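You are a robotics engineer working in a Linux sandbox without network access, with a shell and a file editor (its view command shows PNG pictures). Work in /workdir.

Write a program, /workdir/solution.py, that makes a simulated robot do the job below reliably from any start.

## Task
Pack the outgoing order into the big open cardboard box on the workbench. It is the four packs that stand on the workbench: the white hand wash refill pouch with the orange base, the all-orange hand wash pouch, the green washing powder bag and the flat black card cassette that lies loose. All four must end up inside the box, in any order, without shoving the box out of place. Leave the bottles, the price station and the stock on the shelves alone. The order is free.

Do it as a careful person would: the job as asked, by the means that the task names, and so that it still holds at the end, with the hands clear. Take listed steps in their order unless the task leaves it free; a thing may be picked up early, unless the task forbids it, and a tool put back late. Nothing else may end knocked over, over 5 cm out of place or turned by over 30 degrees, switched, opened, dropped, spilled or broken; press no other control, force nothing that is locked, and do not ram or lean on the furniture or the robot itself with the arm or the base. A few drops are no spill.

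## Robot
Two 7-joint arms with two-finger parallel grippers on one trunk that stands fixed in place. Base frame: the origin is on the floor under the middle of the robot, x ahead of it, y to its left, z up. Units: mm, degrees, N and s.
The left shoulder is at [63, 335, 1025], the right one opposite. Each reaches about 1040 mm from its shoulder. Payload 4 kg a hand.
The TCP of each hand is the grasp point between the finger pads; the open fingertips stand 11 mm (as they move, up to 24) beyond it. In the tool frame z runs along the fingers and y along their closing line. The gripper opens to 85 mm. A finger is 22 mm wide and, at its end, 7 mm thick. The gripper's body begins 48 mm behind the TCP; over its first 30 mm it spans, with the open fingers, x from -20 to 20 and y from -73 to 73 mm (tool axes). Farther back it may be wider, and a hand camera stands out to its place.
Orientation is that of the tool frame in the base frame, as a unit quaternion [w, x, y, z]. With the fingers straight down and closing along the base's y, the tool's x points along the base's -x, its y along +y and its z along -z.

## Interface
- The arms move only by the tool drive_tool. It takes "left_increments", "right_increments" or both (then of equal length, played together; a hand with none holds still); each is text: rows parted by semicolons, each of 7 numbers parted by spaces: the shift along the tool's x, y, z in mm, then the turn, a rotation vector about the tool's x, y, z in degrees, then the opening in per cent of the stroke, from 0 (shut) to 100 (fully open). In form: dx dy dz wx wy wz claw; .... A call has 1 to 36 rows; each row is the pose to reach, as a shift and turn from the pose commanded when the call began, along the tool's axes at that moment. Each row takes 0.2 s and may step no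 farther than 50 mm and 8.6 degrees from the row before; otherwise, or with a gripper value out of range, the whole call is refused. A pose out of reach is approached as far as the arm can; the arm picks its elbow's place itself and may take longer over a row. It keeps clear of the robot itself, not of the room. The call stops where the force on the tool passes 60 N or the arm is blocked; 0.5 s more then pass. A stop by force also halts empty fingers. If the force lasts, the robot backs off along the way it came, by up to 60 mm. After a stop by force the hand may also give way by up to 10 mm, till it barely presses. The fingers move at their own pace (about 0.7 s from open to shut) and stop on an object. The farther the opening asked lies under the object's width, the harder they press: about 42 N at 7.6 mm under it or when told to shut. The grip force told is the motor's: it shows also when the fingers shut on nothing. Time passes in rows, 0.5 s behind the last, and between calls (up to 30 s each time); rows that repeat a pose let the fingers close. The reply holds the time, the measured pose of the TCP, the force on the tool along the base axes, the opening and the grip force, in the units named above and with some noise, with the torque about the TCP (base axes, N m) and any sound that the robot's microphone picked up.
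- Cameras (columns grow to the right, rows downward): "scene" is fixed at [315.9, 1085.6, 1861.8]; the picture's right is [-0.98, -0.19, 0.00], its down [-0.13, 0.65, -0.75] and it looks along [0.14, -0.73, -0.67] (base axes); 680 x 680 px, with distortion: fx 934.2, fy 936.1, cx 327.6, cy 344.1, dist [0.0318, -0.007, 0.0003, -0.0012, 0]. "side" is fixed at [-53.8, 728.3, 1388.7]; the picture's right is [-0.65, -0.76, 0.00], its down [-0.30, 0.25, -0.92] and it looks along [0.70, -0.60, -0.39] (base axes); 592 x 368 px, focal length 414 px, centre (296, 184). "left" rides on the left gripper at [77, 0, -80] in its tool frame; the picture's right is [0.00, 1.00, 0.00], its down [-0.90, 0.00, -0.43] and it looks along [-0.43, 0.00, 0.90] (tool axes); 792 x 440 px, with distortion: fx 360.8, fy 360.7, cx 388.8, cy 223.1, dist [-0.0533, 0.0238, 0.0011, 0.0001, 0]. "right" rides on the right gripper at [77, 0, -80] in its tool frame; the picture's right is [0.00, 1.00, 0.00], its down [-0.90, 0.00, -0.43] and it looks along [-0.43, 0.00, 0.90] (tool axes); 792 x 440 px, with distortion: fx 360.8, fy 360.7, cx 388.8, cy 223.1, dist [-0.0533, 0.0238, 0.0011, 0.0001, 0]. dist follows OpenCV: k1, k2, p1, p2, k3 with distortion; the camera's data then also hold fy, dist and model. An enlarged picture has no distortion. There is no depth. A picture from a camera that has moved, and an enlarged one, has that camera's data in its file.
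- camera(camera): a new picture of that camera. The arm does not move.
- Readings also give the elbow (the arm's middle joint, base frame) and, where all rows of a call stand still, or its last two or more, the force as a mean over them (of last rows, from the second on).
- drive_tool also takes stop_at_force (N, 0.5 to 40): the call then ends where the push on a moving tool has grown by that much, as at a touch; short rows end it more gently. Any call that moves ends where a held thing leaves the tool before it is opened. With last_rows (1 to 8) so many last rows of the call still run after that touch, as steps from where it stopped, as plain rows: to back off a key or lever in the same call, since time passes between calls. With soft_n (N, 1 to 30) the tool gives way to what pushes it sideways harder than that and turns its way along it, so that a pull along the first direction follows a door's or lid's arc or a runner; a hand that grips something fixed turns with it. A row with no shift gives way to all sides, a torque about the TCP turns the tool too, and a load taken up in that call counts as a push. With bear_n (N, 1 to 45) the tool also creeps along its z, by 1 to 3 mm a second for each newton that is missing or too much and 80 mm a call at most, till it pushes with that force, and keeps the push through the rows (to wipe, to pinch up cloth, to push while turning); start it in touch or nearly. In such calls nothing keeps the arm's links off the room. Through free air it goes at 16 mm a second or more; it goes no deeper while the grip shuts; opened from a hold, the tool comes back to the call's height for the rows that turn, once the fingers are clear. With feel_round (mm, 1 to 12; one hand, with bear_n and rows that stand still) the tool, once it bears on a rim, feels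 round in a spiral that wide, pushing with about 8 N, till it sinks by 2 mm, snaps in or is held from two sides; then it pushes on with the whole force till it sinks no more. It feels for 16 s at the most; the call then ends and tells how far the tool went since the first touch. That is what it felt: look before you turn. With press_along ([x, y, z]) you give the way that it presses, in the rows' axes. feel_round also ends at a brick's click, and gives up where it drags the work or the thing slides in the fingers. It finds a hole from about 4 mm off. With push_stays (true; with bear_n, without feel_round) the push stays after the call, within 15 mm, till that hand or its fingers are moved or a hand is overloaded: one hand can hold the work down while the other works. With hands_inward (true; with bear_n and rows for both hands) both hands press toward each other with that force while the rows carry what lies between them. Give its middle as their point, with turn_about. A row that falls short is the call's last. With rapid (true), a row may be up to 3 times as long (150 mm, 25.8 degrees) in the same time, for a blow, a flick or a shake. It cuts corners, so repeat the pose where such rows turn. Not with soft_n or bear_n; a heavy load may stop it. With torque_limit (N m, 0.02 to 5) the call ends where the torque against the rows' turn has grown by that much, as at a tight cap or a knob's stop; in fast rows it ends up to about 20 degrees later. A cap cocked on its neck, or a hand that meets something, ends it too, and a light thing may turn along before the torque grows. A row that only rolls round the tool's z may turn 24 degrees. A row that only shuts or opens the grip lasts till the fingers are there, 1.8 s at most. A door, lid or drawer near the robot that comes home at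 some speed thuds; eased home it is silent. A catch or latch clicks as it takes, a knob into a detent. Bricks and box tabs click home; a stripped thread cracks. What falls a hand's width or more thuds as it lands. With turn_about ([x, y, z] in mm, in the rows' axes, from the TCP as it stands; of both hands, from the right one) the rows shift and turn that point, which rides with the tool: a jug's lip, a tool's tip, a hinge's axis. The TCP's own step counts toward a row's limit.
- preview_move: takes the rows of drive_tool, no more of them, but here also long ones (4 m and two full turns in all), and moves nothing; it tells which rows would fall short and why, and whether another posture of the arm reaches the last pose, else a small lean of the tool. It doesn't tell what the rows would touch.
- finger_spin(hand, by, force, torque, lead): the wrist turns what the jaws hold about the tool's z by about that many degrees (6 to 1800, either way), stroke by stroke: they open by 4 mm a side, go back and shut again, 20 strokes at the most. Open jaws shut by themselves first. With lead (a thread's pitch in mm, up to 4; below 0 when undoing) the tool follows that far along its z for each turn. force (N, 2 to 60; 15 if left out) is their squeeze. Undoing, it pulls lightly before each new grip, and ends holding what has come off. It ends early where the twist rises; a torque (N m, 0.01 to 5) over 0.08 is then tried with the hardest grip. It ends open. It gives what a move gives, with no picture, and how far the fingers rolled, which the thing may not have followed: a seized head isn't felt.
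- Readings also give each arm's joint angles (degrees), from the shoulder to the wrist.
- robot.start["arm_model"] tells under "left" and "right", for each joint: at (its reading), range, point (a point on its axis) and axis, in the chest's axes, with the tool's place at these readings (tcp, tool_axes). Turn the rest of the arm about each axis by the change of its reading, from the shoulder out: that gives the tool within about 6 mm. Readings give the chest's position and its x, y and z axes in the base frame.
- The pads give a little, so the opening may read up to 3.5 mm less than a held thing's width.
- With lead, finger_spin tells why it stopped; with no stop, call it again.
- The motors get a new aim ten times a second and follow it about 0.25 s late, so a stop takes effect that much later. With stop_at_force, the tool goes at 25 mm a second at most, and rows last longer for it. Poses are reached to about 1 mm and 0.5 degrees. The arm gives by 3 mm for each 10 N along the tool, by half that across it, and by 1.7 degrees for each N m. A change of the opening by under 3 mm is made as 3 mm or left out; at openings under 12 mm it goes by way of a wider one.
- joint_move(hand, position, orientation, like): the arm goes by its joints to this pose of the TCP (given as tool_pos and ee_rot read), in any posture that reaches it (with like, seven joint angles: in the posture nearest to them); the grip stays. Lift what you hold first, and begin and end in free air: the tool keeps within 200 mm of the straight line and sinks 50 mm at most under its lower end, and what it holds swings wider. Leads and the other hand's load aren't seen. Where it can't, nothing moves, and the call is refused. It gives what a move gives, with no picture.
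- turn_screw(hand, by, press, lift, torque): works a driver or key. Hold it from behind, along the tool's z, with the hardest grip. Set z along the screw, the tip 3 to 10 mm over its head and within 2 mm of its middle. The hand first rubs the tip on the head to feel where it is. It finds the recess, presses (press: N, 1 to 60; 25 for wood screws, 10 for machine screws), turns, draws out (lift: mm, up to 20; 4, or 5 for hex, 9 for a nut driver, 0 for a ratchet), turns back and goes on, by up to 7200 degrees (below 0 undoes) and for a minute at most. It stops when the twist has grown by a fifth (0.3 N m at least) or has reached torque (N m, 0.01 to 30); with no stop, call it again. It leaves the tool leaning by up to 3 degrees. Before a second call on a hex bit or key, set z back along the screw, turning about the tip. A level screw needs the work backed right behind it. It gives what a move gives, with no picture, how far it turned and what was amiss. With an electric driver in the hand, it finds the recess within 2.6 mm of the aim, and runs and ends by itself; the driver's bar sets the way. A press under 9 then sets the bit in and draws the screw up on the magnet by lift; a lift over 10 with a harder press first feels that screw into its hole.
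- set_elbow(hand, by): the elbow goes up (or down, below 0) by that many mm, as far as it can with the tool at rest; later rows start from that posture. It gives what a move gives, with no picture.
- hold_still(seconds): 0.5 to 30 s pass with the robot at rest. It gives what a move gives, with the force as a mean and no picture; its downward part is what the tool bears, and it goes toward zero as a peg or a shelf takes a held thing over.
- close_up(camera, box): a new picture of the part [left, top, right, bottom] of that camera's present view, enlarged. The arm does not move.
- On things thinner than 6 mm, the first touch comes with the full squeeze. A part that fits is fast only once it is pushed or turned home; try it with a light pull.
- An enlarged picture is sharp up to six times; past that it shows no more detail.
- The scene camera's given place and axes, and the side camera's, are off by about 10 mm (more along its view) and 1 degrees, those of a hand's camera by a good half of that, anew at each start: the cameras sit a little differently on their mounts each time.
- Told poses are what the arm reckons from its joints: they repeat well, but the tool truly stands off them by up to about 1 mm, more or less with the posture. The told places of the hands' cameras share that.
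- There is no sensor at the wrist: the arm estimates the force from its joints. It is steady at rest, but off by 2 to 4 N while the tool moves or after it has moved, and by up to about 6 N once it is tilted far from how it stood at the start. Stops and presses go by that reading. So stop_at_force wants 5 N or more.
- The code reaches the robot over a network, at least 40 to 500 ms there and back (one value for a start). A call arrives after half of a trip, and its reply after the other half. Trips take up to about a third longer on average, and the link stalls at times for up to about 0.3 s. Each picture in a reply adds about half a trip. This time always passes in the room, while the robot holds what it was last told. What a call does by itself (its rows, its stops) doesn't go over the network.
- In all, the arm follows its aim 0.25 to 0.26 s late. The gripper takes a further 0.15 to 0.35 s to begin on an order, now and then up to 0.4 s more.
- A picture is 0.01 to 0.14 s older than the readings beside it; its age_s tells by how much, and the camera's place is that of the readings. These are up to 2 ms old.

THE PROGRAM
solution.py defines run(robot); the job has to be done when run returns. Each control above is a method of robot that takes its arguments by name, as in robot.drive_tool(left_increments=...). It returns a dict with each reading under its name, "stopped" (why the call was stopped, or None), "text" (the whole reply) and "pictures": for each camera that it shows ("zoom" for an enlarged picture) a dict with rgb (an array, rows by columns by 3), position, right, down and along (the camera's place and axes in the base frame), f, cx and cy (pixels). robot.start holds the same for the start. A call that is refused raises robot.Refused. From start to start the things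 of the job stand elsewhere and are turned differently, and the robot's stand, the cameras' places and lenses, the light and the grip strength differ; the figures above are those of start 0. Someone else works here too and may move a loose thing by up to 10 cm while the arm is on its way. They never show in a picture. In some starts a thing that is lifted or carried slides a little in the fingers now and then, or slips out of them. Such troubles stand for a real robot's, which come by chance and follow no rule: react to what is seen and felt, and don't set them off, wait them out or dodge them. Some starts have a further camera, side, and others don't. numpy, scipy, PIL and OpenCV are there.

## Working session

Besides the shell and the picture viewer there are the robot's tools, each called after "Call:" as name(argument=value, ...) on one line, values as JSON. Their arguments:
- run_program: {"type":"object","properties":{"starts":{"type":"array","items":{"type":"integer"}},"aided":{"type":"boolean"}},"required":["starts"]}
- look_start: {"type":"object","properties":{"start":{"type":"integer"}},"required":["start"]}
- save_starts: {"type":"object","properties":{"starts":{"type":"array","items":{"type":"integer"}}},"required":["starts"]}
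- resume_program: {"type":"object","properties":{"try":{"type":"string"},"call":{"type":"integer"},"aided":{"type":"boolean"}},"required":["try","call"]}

Start 0 reads:
time_s: 0.0
left_tool_pos: [340.2, 160.6, 1190.8]
left_ee_rot: [0.0, 0.0, 1.0, 0.0]
left_force: [0.0, 0.0, 0.0]
left_wrist_torque: [0.0, 0.0, 0.0]
left_width: 85.2
left_gripper_force: 0.0
left_joint angles: [30.2, 2.5, -0.8, 77.4, 0.0, 100.1, 149.0]
left_elbow: [78.0, 325.8, 1445.0]
right_tool_pos: [355.4, -123.8, 1190.9]
right_ee_rot: [0.0, 0.0, 1.0, 0.001]
right_force: [0.0, 0.0, 0.0]
right_wrist_torque: [0.0, 0.0, 0.0]
right_width: 85.2
right_gripper_force: 0.0
right_joint angles: [33.5, 7.0, -1.4, 72.4, 0.1, 100.6, 145.1]
right_elbow: [105.9, -306.2, 1442.0]
chest position: [-0.1, 0.1, 1024.9]
chest axes: [[1.0, 0.0, 0.0], [0.0, 1.0, 0.0], [0.0, 0.0, 1.0]]
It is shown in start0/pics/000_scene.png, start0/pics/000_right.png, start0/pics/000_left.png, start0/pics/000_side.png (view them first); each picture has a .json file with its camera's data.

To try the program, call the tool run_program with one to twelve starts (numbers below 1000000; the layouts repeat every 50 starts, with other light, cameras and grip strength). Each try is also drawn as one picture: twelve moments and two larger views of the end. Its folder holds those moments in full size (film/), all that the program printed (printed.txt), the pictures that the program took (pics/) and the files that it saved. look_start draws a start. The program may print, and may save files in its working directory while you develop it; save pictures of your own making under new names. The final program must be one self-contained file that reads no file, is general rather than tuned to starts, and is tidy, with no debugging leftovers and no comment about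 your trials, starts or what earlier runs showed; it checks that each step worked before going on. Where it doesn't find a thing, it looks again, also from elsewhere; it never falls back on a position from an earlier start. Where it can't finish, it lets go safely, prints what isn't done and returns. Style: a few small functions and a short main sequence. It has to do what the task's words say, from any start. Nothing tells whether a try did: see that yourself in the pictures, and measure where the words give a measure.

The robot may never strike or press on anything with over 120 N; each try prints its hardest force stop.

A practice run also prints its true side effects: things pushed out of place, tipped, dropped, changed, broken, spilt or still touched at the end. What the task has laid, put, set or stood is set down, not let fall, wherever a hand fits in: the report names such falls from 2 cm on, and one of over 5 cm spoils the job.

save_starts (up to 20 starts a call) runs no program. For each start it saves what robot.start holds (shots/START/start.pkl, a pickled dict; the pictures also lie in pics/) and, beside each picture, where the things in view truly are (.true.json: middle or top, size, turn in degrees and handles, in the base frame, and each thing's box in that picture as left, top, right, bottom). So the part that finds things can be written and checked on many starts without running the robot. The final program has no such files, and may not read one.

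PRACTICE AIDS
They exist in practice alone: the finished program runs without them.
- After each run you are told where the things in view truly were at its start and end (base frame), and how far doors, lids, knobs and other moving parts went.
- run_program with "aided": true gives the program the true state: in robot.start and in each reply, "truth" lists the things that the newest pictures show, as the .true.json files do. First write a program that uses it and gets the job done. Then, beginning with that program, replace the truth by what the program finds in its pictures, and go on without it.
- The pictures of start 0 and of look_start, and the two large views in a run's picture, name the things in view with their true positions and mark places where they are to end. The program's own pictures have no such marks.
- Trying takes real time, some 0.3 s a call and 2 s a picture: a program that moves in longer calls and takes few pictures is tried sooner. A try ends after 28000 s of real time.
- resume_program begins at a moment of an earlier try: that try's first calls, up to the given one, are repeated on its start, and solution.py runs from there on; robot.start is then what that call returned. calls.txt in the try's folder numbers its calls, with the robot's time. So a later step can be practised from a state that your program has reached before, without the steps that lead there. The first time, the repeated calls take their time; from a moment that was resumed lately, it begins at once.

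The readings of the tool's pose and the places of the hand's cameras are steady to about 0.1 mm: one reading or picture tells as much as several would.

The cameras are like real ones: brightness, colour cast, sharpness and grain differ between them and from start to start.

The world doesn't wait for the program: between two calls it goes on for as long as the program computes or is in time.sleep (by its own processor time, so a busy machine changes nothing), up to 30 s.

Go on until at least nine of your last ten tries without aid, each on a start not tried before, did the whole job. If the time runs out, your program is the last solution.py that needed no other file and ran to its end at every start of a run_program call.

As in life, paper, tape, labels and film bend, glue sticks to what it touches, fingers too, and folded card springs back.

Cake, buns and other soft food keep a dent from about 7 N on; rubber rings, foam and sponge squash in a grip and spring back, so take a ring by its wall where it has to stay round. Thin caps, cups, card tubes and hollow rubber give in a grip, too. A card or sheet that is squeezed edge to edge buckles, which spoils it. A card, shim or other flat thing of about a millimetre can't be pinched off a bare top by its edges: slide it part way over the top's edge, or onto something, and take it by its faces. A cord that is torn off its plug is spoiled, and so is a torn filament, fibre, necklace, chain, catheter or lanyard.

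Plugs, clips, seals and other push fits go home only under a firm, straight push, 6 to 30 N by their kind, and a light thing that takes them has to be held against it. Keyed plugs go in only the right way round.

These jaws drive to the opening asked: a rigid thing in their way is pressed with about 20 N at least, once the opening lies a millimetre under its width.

```bash
cd /workdir; ls -laR . | head -60; cat start0/pics/*.json | head -200; nproc; free -g; python3 -V; pip list 2>/dev/null
```

```text
.:
total 16
drwxr-xr-x  4 agent agent 4096 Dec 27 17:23 .
drwxr-xr-x 22 root  root  4096 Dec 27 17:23 ..
drwxr-xr-x  2 agent agent 4096 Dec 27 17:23 pics
drwxr-xr-x  3 agent agent 4096 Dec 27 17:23 start0

./pics:
total 8
drwxr-xr-x 2 agent agent 4096 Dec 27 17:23 .
drwxr-xr-x 4 agent agent 4096 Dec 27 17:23 ..

./start0:
total 12
drwxr-xr-x 3 agent agent 4096 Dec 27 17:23 .
drwxr-xr-x 4 agent agent 4096 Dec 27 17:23 ..
drwxr-xr-x 2 agent agent 4096 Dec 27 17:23 pics

./start0/pics:
total 1804
drwxr-xr-x 2 agent agent   4096 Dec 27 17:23 .
drwxr-xr-x 3 agent agent   4096 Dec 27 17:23 ..
-rw-r--r-- 1 agent agent    272 Jan  1  1970 000_left.json
-rw-r--r-- 1 agent agent 465116 Jan  1  1970 000_left.png
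-rw-r--r-- 1 agent agent    272 Jan  1  1970 000_right.json
-rw-r--r-- 1 agent agent 403325 Jan  1  1970 000_right.png
-rw-r--r-- 1 agent agent    272 Jan  1  1970 000_scene.json
-rw-r--r-- 1 agent agent 584422 Jan  1  1970 000_scene.png
-rw-r--r-- 1 agent agent    197 Jan  1  1970 000_side.json
-rw-r--r-- 1 agent agent 361521 Jan  1  1970 000_side.png
{"position": [263.5, 159.8, 1271.0], "right": [-0.0015, 1.0, -0.0005], "down": [0.9026, 0.0016, 0.4305], "along": [0.4305, 0.0002, -0.9026], "f": 360.8, "cx": 388.8, "cy": 223.1, "fy": 360.7, "dist": [-0.0533, 0.0238, 0.0011, 0.0001, 0], "model": "radial", "age_s": 0.041}{"position": [277.1, -123.5, 1269.9], "right": [-0.0016, 1.0, 0.0006], "down": [0.9024, 0.0011, 0.4309], "along": [0.4309, 0.0012, -0.9024], "f": 360.8, "cx": 388.8, "cy": 223.1, "fy": 360.7, "dist": [-0.0533, 0.0238, 0.0011, 0.0001, 0], "model": "radial", "age_s": 0.049}{"position": [315.9, 1085.6, 1861.8], "right": [-0.9813, -0.1925, 0.0], "down": [-0.1282, 0.6535, -0.746], "along": [0.1436, -0.732, -0.666], "f": 934.2, "cx": 327.6, "cy": 344.1, "fy": 936.1, "dist": [0.0318, -0.007, 0.0003, -0.0012, 0], "model": "radial", "age_s": 0.07}{"position": [-53.8, 728.3, 1388.7], "right": [-0.6505, -0.7595, 0.0], "down": [-0.2968, 0.2542, -0.9205], "along": [0.6991, -0.5988, -0.3907], "f": 414.4, "cx": 296.0, "cy": 184.0, "age_s": 0.053}2
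               total        used        free      shared  buff/cache   available
Mem:               3           0           3           0           0           3
Swap:              0           0           0
Python 3.13.15
```

View /workdir/start0/pics/000_scene.png

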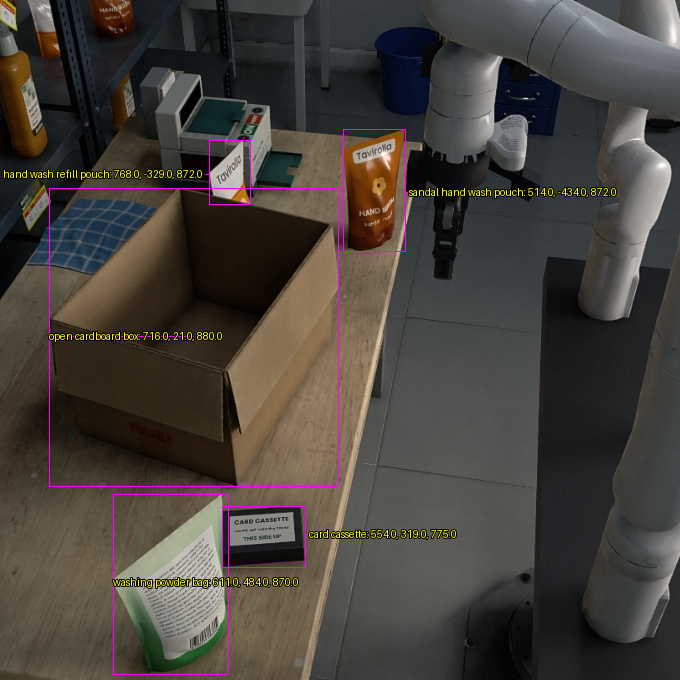

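View /workdir/start0/pics/000_right.png

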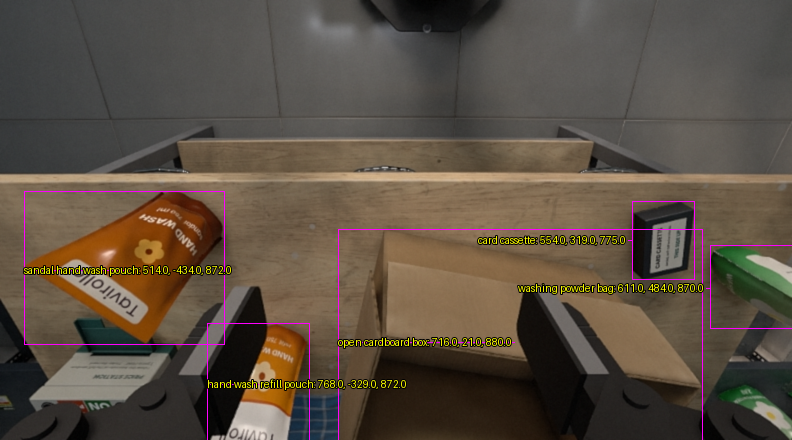

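View /workdir/start0/pics/000_left.png

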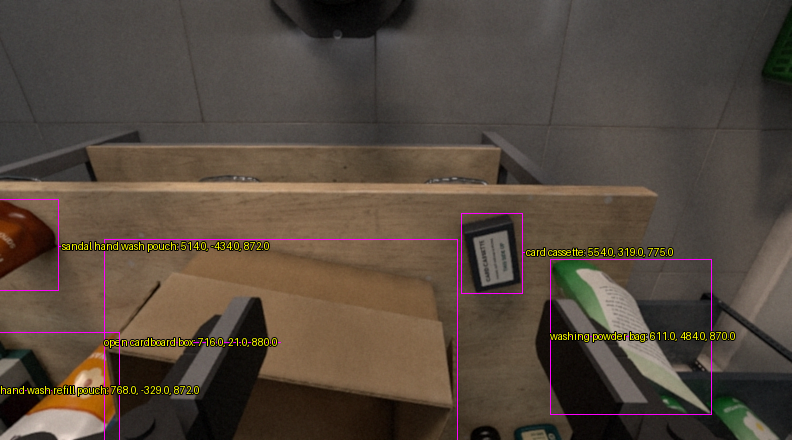

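View /workdir/start0/pics/000_side.png

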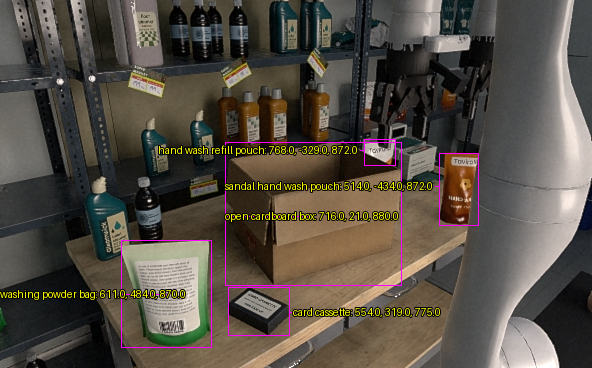

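Call:
save_starts(starts=[0,1,2,3,4,5,6,7,8,9,10,11,12,13,14,15,16,17,18,19])

```text
shots/0: start.pkl, pics/000_scene.true.json, pics/000_right.true.json, pics/000_left.true.json, pics/000_side.true.json
shots/1: start.pkl, pics/000_scene.true.json, pics/000_right.true.json, pics/000_left.true.json, pics/000_side.true.json
shots/2: start.pkl, pics/000_scene.true.json, pics/000_right.true.json, pics/000_left.true.json, pics/000_side.true.json
shots/3: start.pkl, pics/000_scene.true.json, pics/000_right.true.json, pics/000_left.true.json, pics/000_side.true.json
shots/4: start.pkl, pics/000_scene.true.json, pics/000_right.true.json, pics/000_left.true.json, pics/000_side.true.json
shots/5: start.pkl, pics/000_scene.true.json, pics/000_right.true.json, pics/000_left.true.json, pics/000_side.true.json
shots/6: start.pkl, pics/000_scene.true.json, pics/000_right.true.json, pics/000_left.true.json, pics/000_side.true.json
shots/7: start.pkl, pics/000_scene.true.json, pics/000_right.true.json, pics/000_left.true.json, pics/000_side.true.json
shots/8: start.pkl, pics/000_scene.true.json, pics/000_right.true.json, pics/000_left.true.json, pics/000_side.true.json
shots/9: start.pkl, pics/000_scene.true.json, pics/000_right.true.json, pics/000_left.true.json, pics/000_side.true.json
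shots/10: start.pkl, pics/000_scene.true.json, pics/000_right.true.json, pics/000_left.true.json, pics/000_side.true.json
shots/11: start.pkl, pics/000_scene.true.json, pics/000_right.true.json, pics/000_left.true.json, pics/000_side.true.json
shots/12: start.pkl, pics/000_scene.true.json, pics/000_right.true.json, pics/000_left.true.json, pics/000_side.true.json
shots/13: start.pkl, pics/000_scene.true.json, pics/000_right.true.json, pics/000_left.true.json, pics/000_side.true.json
shots/14: start.pkl, pics/000_scene.true.json, pics/000_right.true.json, pics/000_left.true.json, pics/000_side.true.json
shots/15: start.pkl, pics/000_scene.true.json, pics/000_right.true.json, pics/000_left.true.json, pics/000_side.true.json
shots/16: start.pkl, pics/000_scene.true.json, pics/000_right.true.json, pics/000_left.true.json, pics/000_side.true.json
shots/17: start.pkl, pics/000_scene.true.json, pics/000_right.true.json, pics/000_left.true.json, pics/000_side.true.json
shots/18: start.pkl, pics/000_scene.true.json, pics/000_right.true.json, pics/000_left.true.json, pics/000_side.true.json
shots/19: start.pkl, pics/000_scene.true.json, pics/000_right.true.json, pics/000_left.true.json, pics/000_side.true.json
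```

```bash
cd /workdir; ls shots shots/0 shots/0/pics; cat shots/0/pics/000_scene.true.json; echo; cat shots/0/pics/000_side.true.json; echo; python3 -c "
import pickle
d=pickle.load(open('shots/0/start.pkl','rb'))
for k,v in d.items():
    if k=='pictures':
        for c,p in v.items(): print(c,{a:(b.shape if a=='rgb' else b) for a,b in p.items()})
    else: print(k,v)
"; python3 -c "import cv2,scipy,numpy,PIL;print(cv2.__version__,scipy.__version__,numpy.__version__,PIL.__version__)"; python3 -c "import sklearn"; python3 -c "import torch"; python3 -c "import matplotlib"; which gcc g++ cc
```

```text
shots:
0
1
10
11
12
13
14
15
16
17
18
19
2
3
4
5
6
7
8
9

shots/0:
pics
start.pkl

shots/0/pics:
000_left.json
000_left.png
000_left.true.json
000_right.json
000_right.png
000_right.true.json
000_scene.json
000_scene.png
000_scene.true.json
000_side.json
000_side.png
000_side.true.json
{"time_s": 0.0, "things": [{"name": "card cassette", "centre": [554.0, 319.0, 775.0], "size": [114.0, 74.0, 30.0], "yaw": -165.0, "tilt": 0, "foot_top_z": [760.0, 790.0], "box": [222, 506, 305, 567]}, {"name": "open cardboard box", "centre": [716.0, 21.0, 880.0], "size": [408.0, 317.0, 240.0], "yaw": 78.0, "tilt": 0, "foot_top_z": [760.0, 1000.0], "box": [49, 188, 338, 486]}, {"name": "sandal hand wash pouch", "centre": [514.0, -434.0, 872.0], "size": [135.0, 74.0, 225.0], "yaw": -136.0, "tilt": 0, "foot_top_z": [760.0, 985.0], "box": [343, 129, 405, 251]}, {"name": "washing powder bag", "centre": [611.0, 484.0, 870.0], "size": [160.0, 78.0, 220.0], "yaw": 58.0, "tilt": 0, "foot_top_z": [760.0, 980.0], "box": [113, 494, 228, 674]}, {"name": "hand wash refill pouch", "centre": [768.0, -329.0, 872.0], "size": [125.0, 72.0, 225.0], "yaw": -101.0, "tilt": 0, "foot_top_z": [760.0, 985.0], "box":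 [209, 140, 250, 204]}]}
{"time_s": 0.0, "things": [{"name": "card cassette", "centre": [554.0, 319.0, 775.0], "size": [114.0, 74.0, 30.0], "yaw": -165.0, "tilt": 0, "foot_top_z": [760.0, 790.0], "box": [228, 287, 289, 335]}, {"name": "open cardboard box", "centre": [716.0, 21.0, 880.0], "size": [408.0, 317.0, 240.0], "yaw": 78.0, "tilt": 0, "foot_top_z": [760.0, 1000.0], "box": [225, 142, 401, 285]}, {"name": "sandal hand wash pouch", "centre": [514.0, -434.0, 872.0], "size": [135.0, 74.0, 225.0], "yaw": -136.0, "tilt": 0, "foot_top_z": [760.0, 985.0], "box": [439, 153, 478, 225]}, {"name": "washing powder bag", "centre": [611.0, 484.0, 870.0], "size": [160.0, 78.0, 220.0], "yaw": 58.0, "tilt": 0, "foot_top_z": [760.0, 980.0], "box": [121, 240, 211, 347]}, {"name": "hand wash refill pouch", "centre": [768.0, -329.0, 872.0], "size": [125.0, 72.0, 225.0], "yaw": -101.0, "tilt": 0, "foot_top_z": [760.0, 985.0], "box": [364, 139, 395, 165]}]}
stopped None
text time_s: 0.0
left_tool_pos: [340.2, 160.6, 1190.8]
left_ee_rot: [0.0, 0.0, 1.0, 0.0]
left_force: [0.0, 0.0, 0.0]
left_wrist_torque: [0.0, 0.0, 0.0]
left_width: 85.2
left_gripper_force: 0.0
left_joint angles: [30.2, 2.5, -0.8, 77.4, 0.0, 100.1, 149.0]
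left_elbow: [78.0, 325.8, 1445.0]
right_tool_pos: [355.4, -123.8, 1190.9]
right_ee_rot: [0.0, 0.0, 1.0, 0.001]
right_force: [0.0, 0.0, 0.0]
right_wrist_torque: [0.0, 0.0, 0.0]
right_width: 85.2
right_gripper_force: 0.0
right_joint angles: [33.5, 7.0, -1.4, 72.4, 0.1, 100.6, 145.1]
right_elbow: [105.9, -306.2, 1442.0]
chest position: [-0.1, 0.1, 1024.9]
chest axes: [[1.0, 0.0, 0.0], [0.0, 1.0, 0.0], [0.0, 0.0, 1.0]]
time_s 0.0
left_tool_pos [340.2, 160.6, 1190.8]
left_ee_rot [0.0, 0.0, 1.0, 0.0]
left_force [0.0, 0.0, 0.0]
left_wrist_torque [0.0, 0.0, 0.0]
left_width 85.2
left_gripper_force 0.0
left_joint angles [30.2, 2.5, -0.8, 77.4, 0.0, 100.1, 149.0]
left_elbow [78.0, 325.8, 1445.0]
right_tool_pos [355.4, -123.8, 1190.9]
right_ee_rot [0.0, 0.0, 1.0, 0.001]
right_force [0.0, 0.0, 0.0]
right_wrist_torque [0.0, 0.0, 0.0]
right_width 85.2
right_gripper_force 0.0
right_joint angles [33.5, 7.0, -1.4, 72.4, 0.1, 100.6, 145.1]
right_elbow [105.9, -306.2, 1442.0]
chest position [-0.1, 0.1, 1024.9]
chest axes [[1.0, 0.0, 0.0], [0.0, 1.0, 0.0], [0.0, 0.0, 1.0]]
scene {'position': array([ 315.9, 1085.6, 1861.8]), 'right': array([-0.9813, -0.1925,  0.    ]), 'down': array([-0.1282,  0.6535, -0.746 ]), 'along': array([ 0.1436, -0.732 , -0.666 ]), 'f': 934.2, 'cx': 327.6, 'cy': 344.1, 'fy': 936.1, 'dist': array([ 0.0318, -0.007 ,  0.0003, -0.0012,  0.    ]), 'model': 'radial', 'age_s': 0.07, 'rgb': (680, 680, 3)}
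right {'position': array([ 277.1, -123.5, 1269.9]), 'right': array([-1.6e-03,  1.0e+00,  6.0e-04]), 'down': array([0.9024, 0.0011, 0.4309]), 'along': array([ 0.4309,  0.0012, -0.9024]), 'f': 360.8, 'cx': 388.8, 'cy': 223.1, 'fy': 360.7, 'dist': array([-0.0533,  0.0238,  0.0011,  0.0001,  0.    ]), 'model': 'radial', 'age_s': 0.049, 'rgb': (440, 792, 3)}
left {'position': array([ 263.5,  159.8, 1271. ]), 'right': array([-1.5e-03,  1.0e+00, -5.0e-04]), 'down': array([0.9026, 0.0016, 0.4305]), 'along': array([ 4.305e-01,  2.000e-04, -9.026e-01]), 'f': 360.8, 'cx': 388.8, 'cy': 223.1, 'fy': 360.7, 'dist': array([-0.0533,  0.0238,  0.0011,  0.0001,  0.    ]), 'model': 'radial', 'age_s': 0.041, 'rgb': (440, 792, 3)}
side {'position': array([ -53.8,  728.3, 1388.7]), 'right': array([-0.6505, -0.7595,  0.    ]), 'down': array([-0.2968,  0.2542, -0.9205]), 'along': array([ 0.6991, -0.5988, -0.3907]), 'f': 414.4, 'cx': 296.0, 'cy': 184.0, 'age_s': 0.053, 'rgb': (368, 592, 3)}
arm_model {'left': {'at': [30.18, 2.48, -0.78, 77.4, 0.03, 100.14, 149.04], 'range': [[-175.0, 175.0], [-126.0, 126.0], [-175.0, 175.0], [2.0, 145.0], [-175.0, 175.0], [-117.0, 117.0], [-175.0, 175.0]], 'point': [[60.0, 330.0, -128.4], [62.7, 334.6, 0.0], [73.8, 335.6, 210.2], [78.4, 325.5, 420.4], [251.1, 214.5, 457.0], [340.4, 160.8, 475.6], [340.3, 160.6, 308.2]], 'axis': [[0.0, 0.0, -1.0], [0.5027, 0.8645, 0.0], [0.0374, -0.0217, 0.9991], [0.5144, 0.8576, -0.0006], [0.8443, -0.5063, 0.1758], [0.5143, 0.8576, 0.0], [-0.0002, 0.0001, -1.0]], 'slides': [False, False, False, False, False, False, False], 'tcp': [340.2, 160.7, 166.1], 'tool_axes': [[-1.0, -0.0003, 0.0002], [-0.0003, 1.0, 0.0001], [-0.0002, 0.0001, -1.0]]}, 'right': {'at': [33.53, 7.0, -1.39, 72.36, 0.14, 100.58, 145.11], 'range': [[-175.0, 175.0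], [-126.0, 126.0], [-175.0, 175.0], [2.0, 145.0], [-175.0, 175.0], [-117.0, 117.0], [-175.0, 175.0]], 'point': [[60.0, -330.0, -128.4], [63.0, -334.5, 0.0], [87.9, -325.6, 208.8], [105.6, -306.2, 417.6], [270.0, -183.9, 456.1], [355.3, -124.2, 475.7], [355.3, -123.9, 308.2]], 'axis': [[0.0, 0.0, 1.0], [-0.5523, 0.8336, 0.0], [-0.1016, -0.0673, -0.9925], [-0.5723, 0.82, 0.003], [-0.8062, -0.562, -0.1846], [-0.572, 0.8203, 0.0006], [-0.0005, -0.0011, 1.0]], 'slides': [False, False, False, False, False, False, False], 'tcp': [355.4, -123.7, 166.2], 'tool_axes': [[-1.0, 0.0, -0.0005], [0.0, 1.0, 0.0011], [0.0005, 0.0011, -1.0]]}}
4.12.0 1.16.1 2.3.5 12.3.0Traceback (most recent call last):
  File "<string>", line 1, in <module>
    import sklearn
ModuleNotFoundError: No module named 'sklearn'
Traceback (most recent call last):
  File "<string>", line 1, in <module>
    import torch
ModuleNotFoundError: No module named 'torch'
Traceback (most recent call last):
  File "<string>", line 1, in <module>
    import matplotlib
ModuleNotFoundError: No module named 'matplotlib'
which: no gcc in (/usr/local/sbin:/usr/local/bin:/usr/sbin:/usr/bin:/sbin:/bin)
which: no g++ in (/usr/local/sbin:/usr/local/bin:/usr/sbin:/usr/bin:/sbin:/bin)
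which: no cc in (/usr/local/sbin:/usr/local/bin:/usr/sbin:/usr/bin:/sbin:/bin)
```

Call:
save_starts(starts=[20,21,22,23,24,25,26,27,28,29,30,31,32,33,34,35,36,37,38,39])

```text
shots/20: start.pkl, pics/000_scene.true.json, pics/000_right.true.json, pics/000_left.true.json, pics/000_side.true.json
shots/21: start.pkl, pics/000_scene.true.json, pics/000_right.true.json, pics/000_left.true.json, pics/000_side.true.json
shots/22: start.pkl, pics/000_scene.true.json, pics/000_right.true.json, pics/000_left.true.json, pics/000_side.true.json
shots/23: start.pkl, pics/000_scene.true.json, pics/000_right.true.json, pics/000_left.true.json, pics/000_side.true.json
shots/24: start.pkl, pics/000_scene.true.json, pics/000_right.true.json, pics/000_left.true.json, pics/000_side.true.json
shots/25: start.pkl, pics/000_scene.true.json, pics/000_right.true.json, pics/000_left.true.json, pics/000_side.true.json
shots/26: start.pkl, pics/000_scene.true.json, pics/000_right.true.json, pics/000_left.true.json, pics/000_side.true.json
shots/27: start.pkl, pics/000_scene.true.json, pics/000_right.true.json, pics/000_left.true.json, pics/000_side.true.json
shots/28: start.pkl, pics/000_scene.true.json, pics/000_right.true.json, pics/000_left.true.json, pics/000_side.true.json
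shots/29: start.pkl, pics/000_scene.true.json, pics/000_right.true.json, pics/000_left.true.json, pics/000_side.true.json
shots/30: start.pkl, pics/000_scene.true.json, pics/000_right.true.json, pics/000_left.true.json, pics/000_side.true.json
shots/31: start.pkl, pics/000_scene.true.json, pics/000_right.true.json, pics/000_left.true.json, pics/000_side.true.json
shots/32: start.pkl, pics/000_scene.true.json, pics/000_right.true.json, pics/000_left.true.json, pics/000_side.true.json
shots/33: start.pkl, pics/000_scene.true.json, pics/000_right.true.json, pics/000_left.true.json, pics/000_side.true.json
shots/34: start.pkl, pics/000_scene.true.json, pics/000_right.true.json, pics/000_left.true.json, pics/000_side.true.json
shots/35: start.pkl, pics/000_scene.true.json, pics/000_right.true.json, pics/000_left.true.json, pics/000_side.true.json
shots/36: start.pkl, pics/000_scene.true.json, pics/000_right.true.json, pics/000_left.true.json, pics/000_side.true.json
shots/37: start.pkl, pics/000_scene.true.json, pics/000_right.true.json, pics/000_left.true.json, pics/000_side.true.json
shots/38: start.pkl, pics/000_scene.true.json, pics/000_right.true.json, pics/000_left.true.json, pics/000_side.true.json
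shots/39: start.pkl, pics/000_scene.true.json, pics/000_right.true.json, pics/000_left.true.json, pics/000_side.true.json
```

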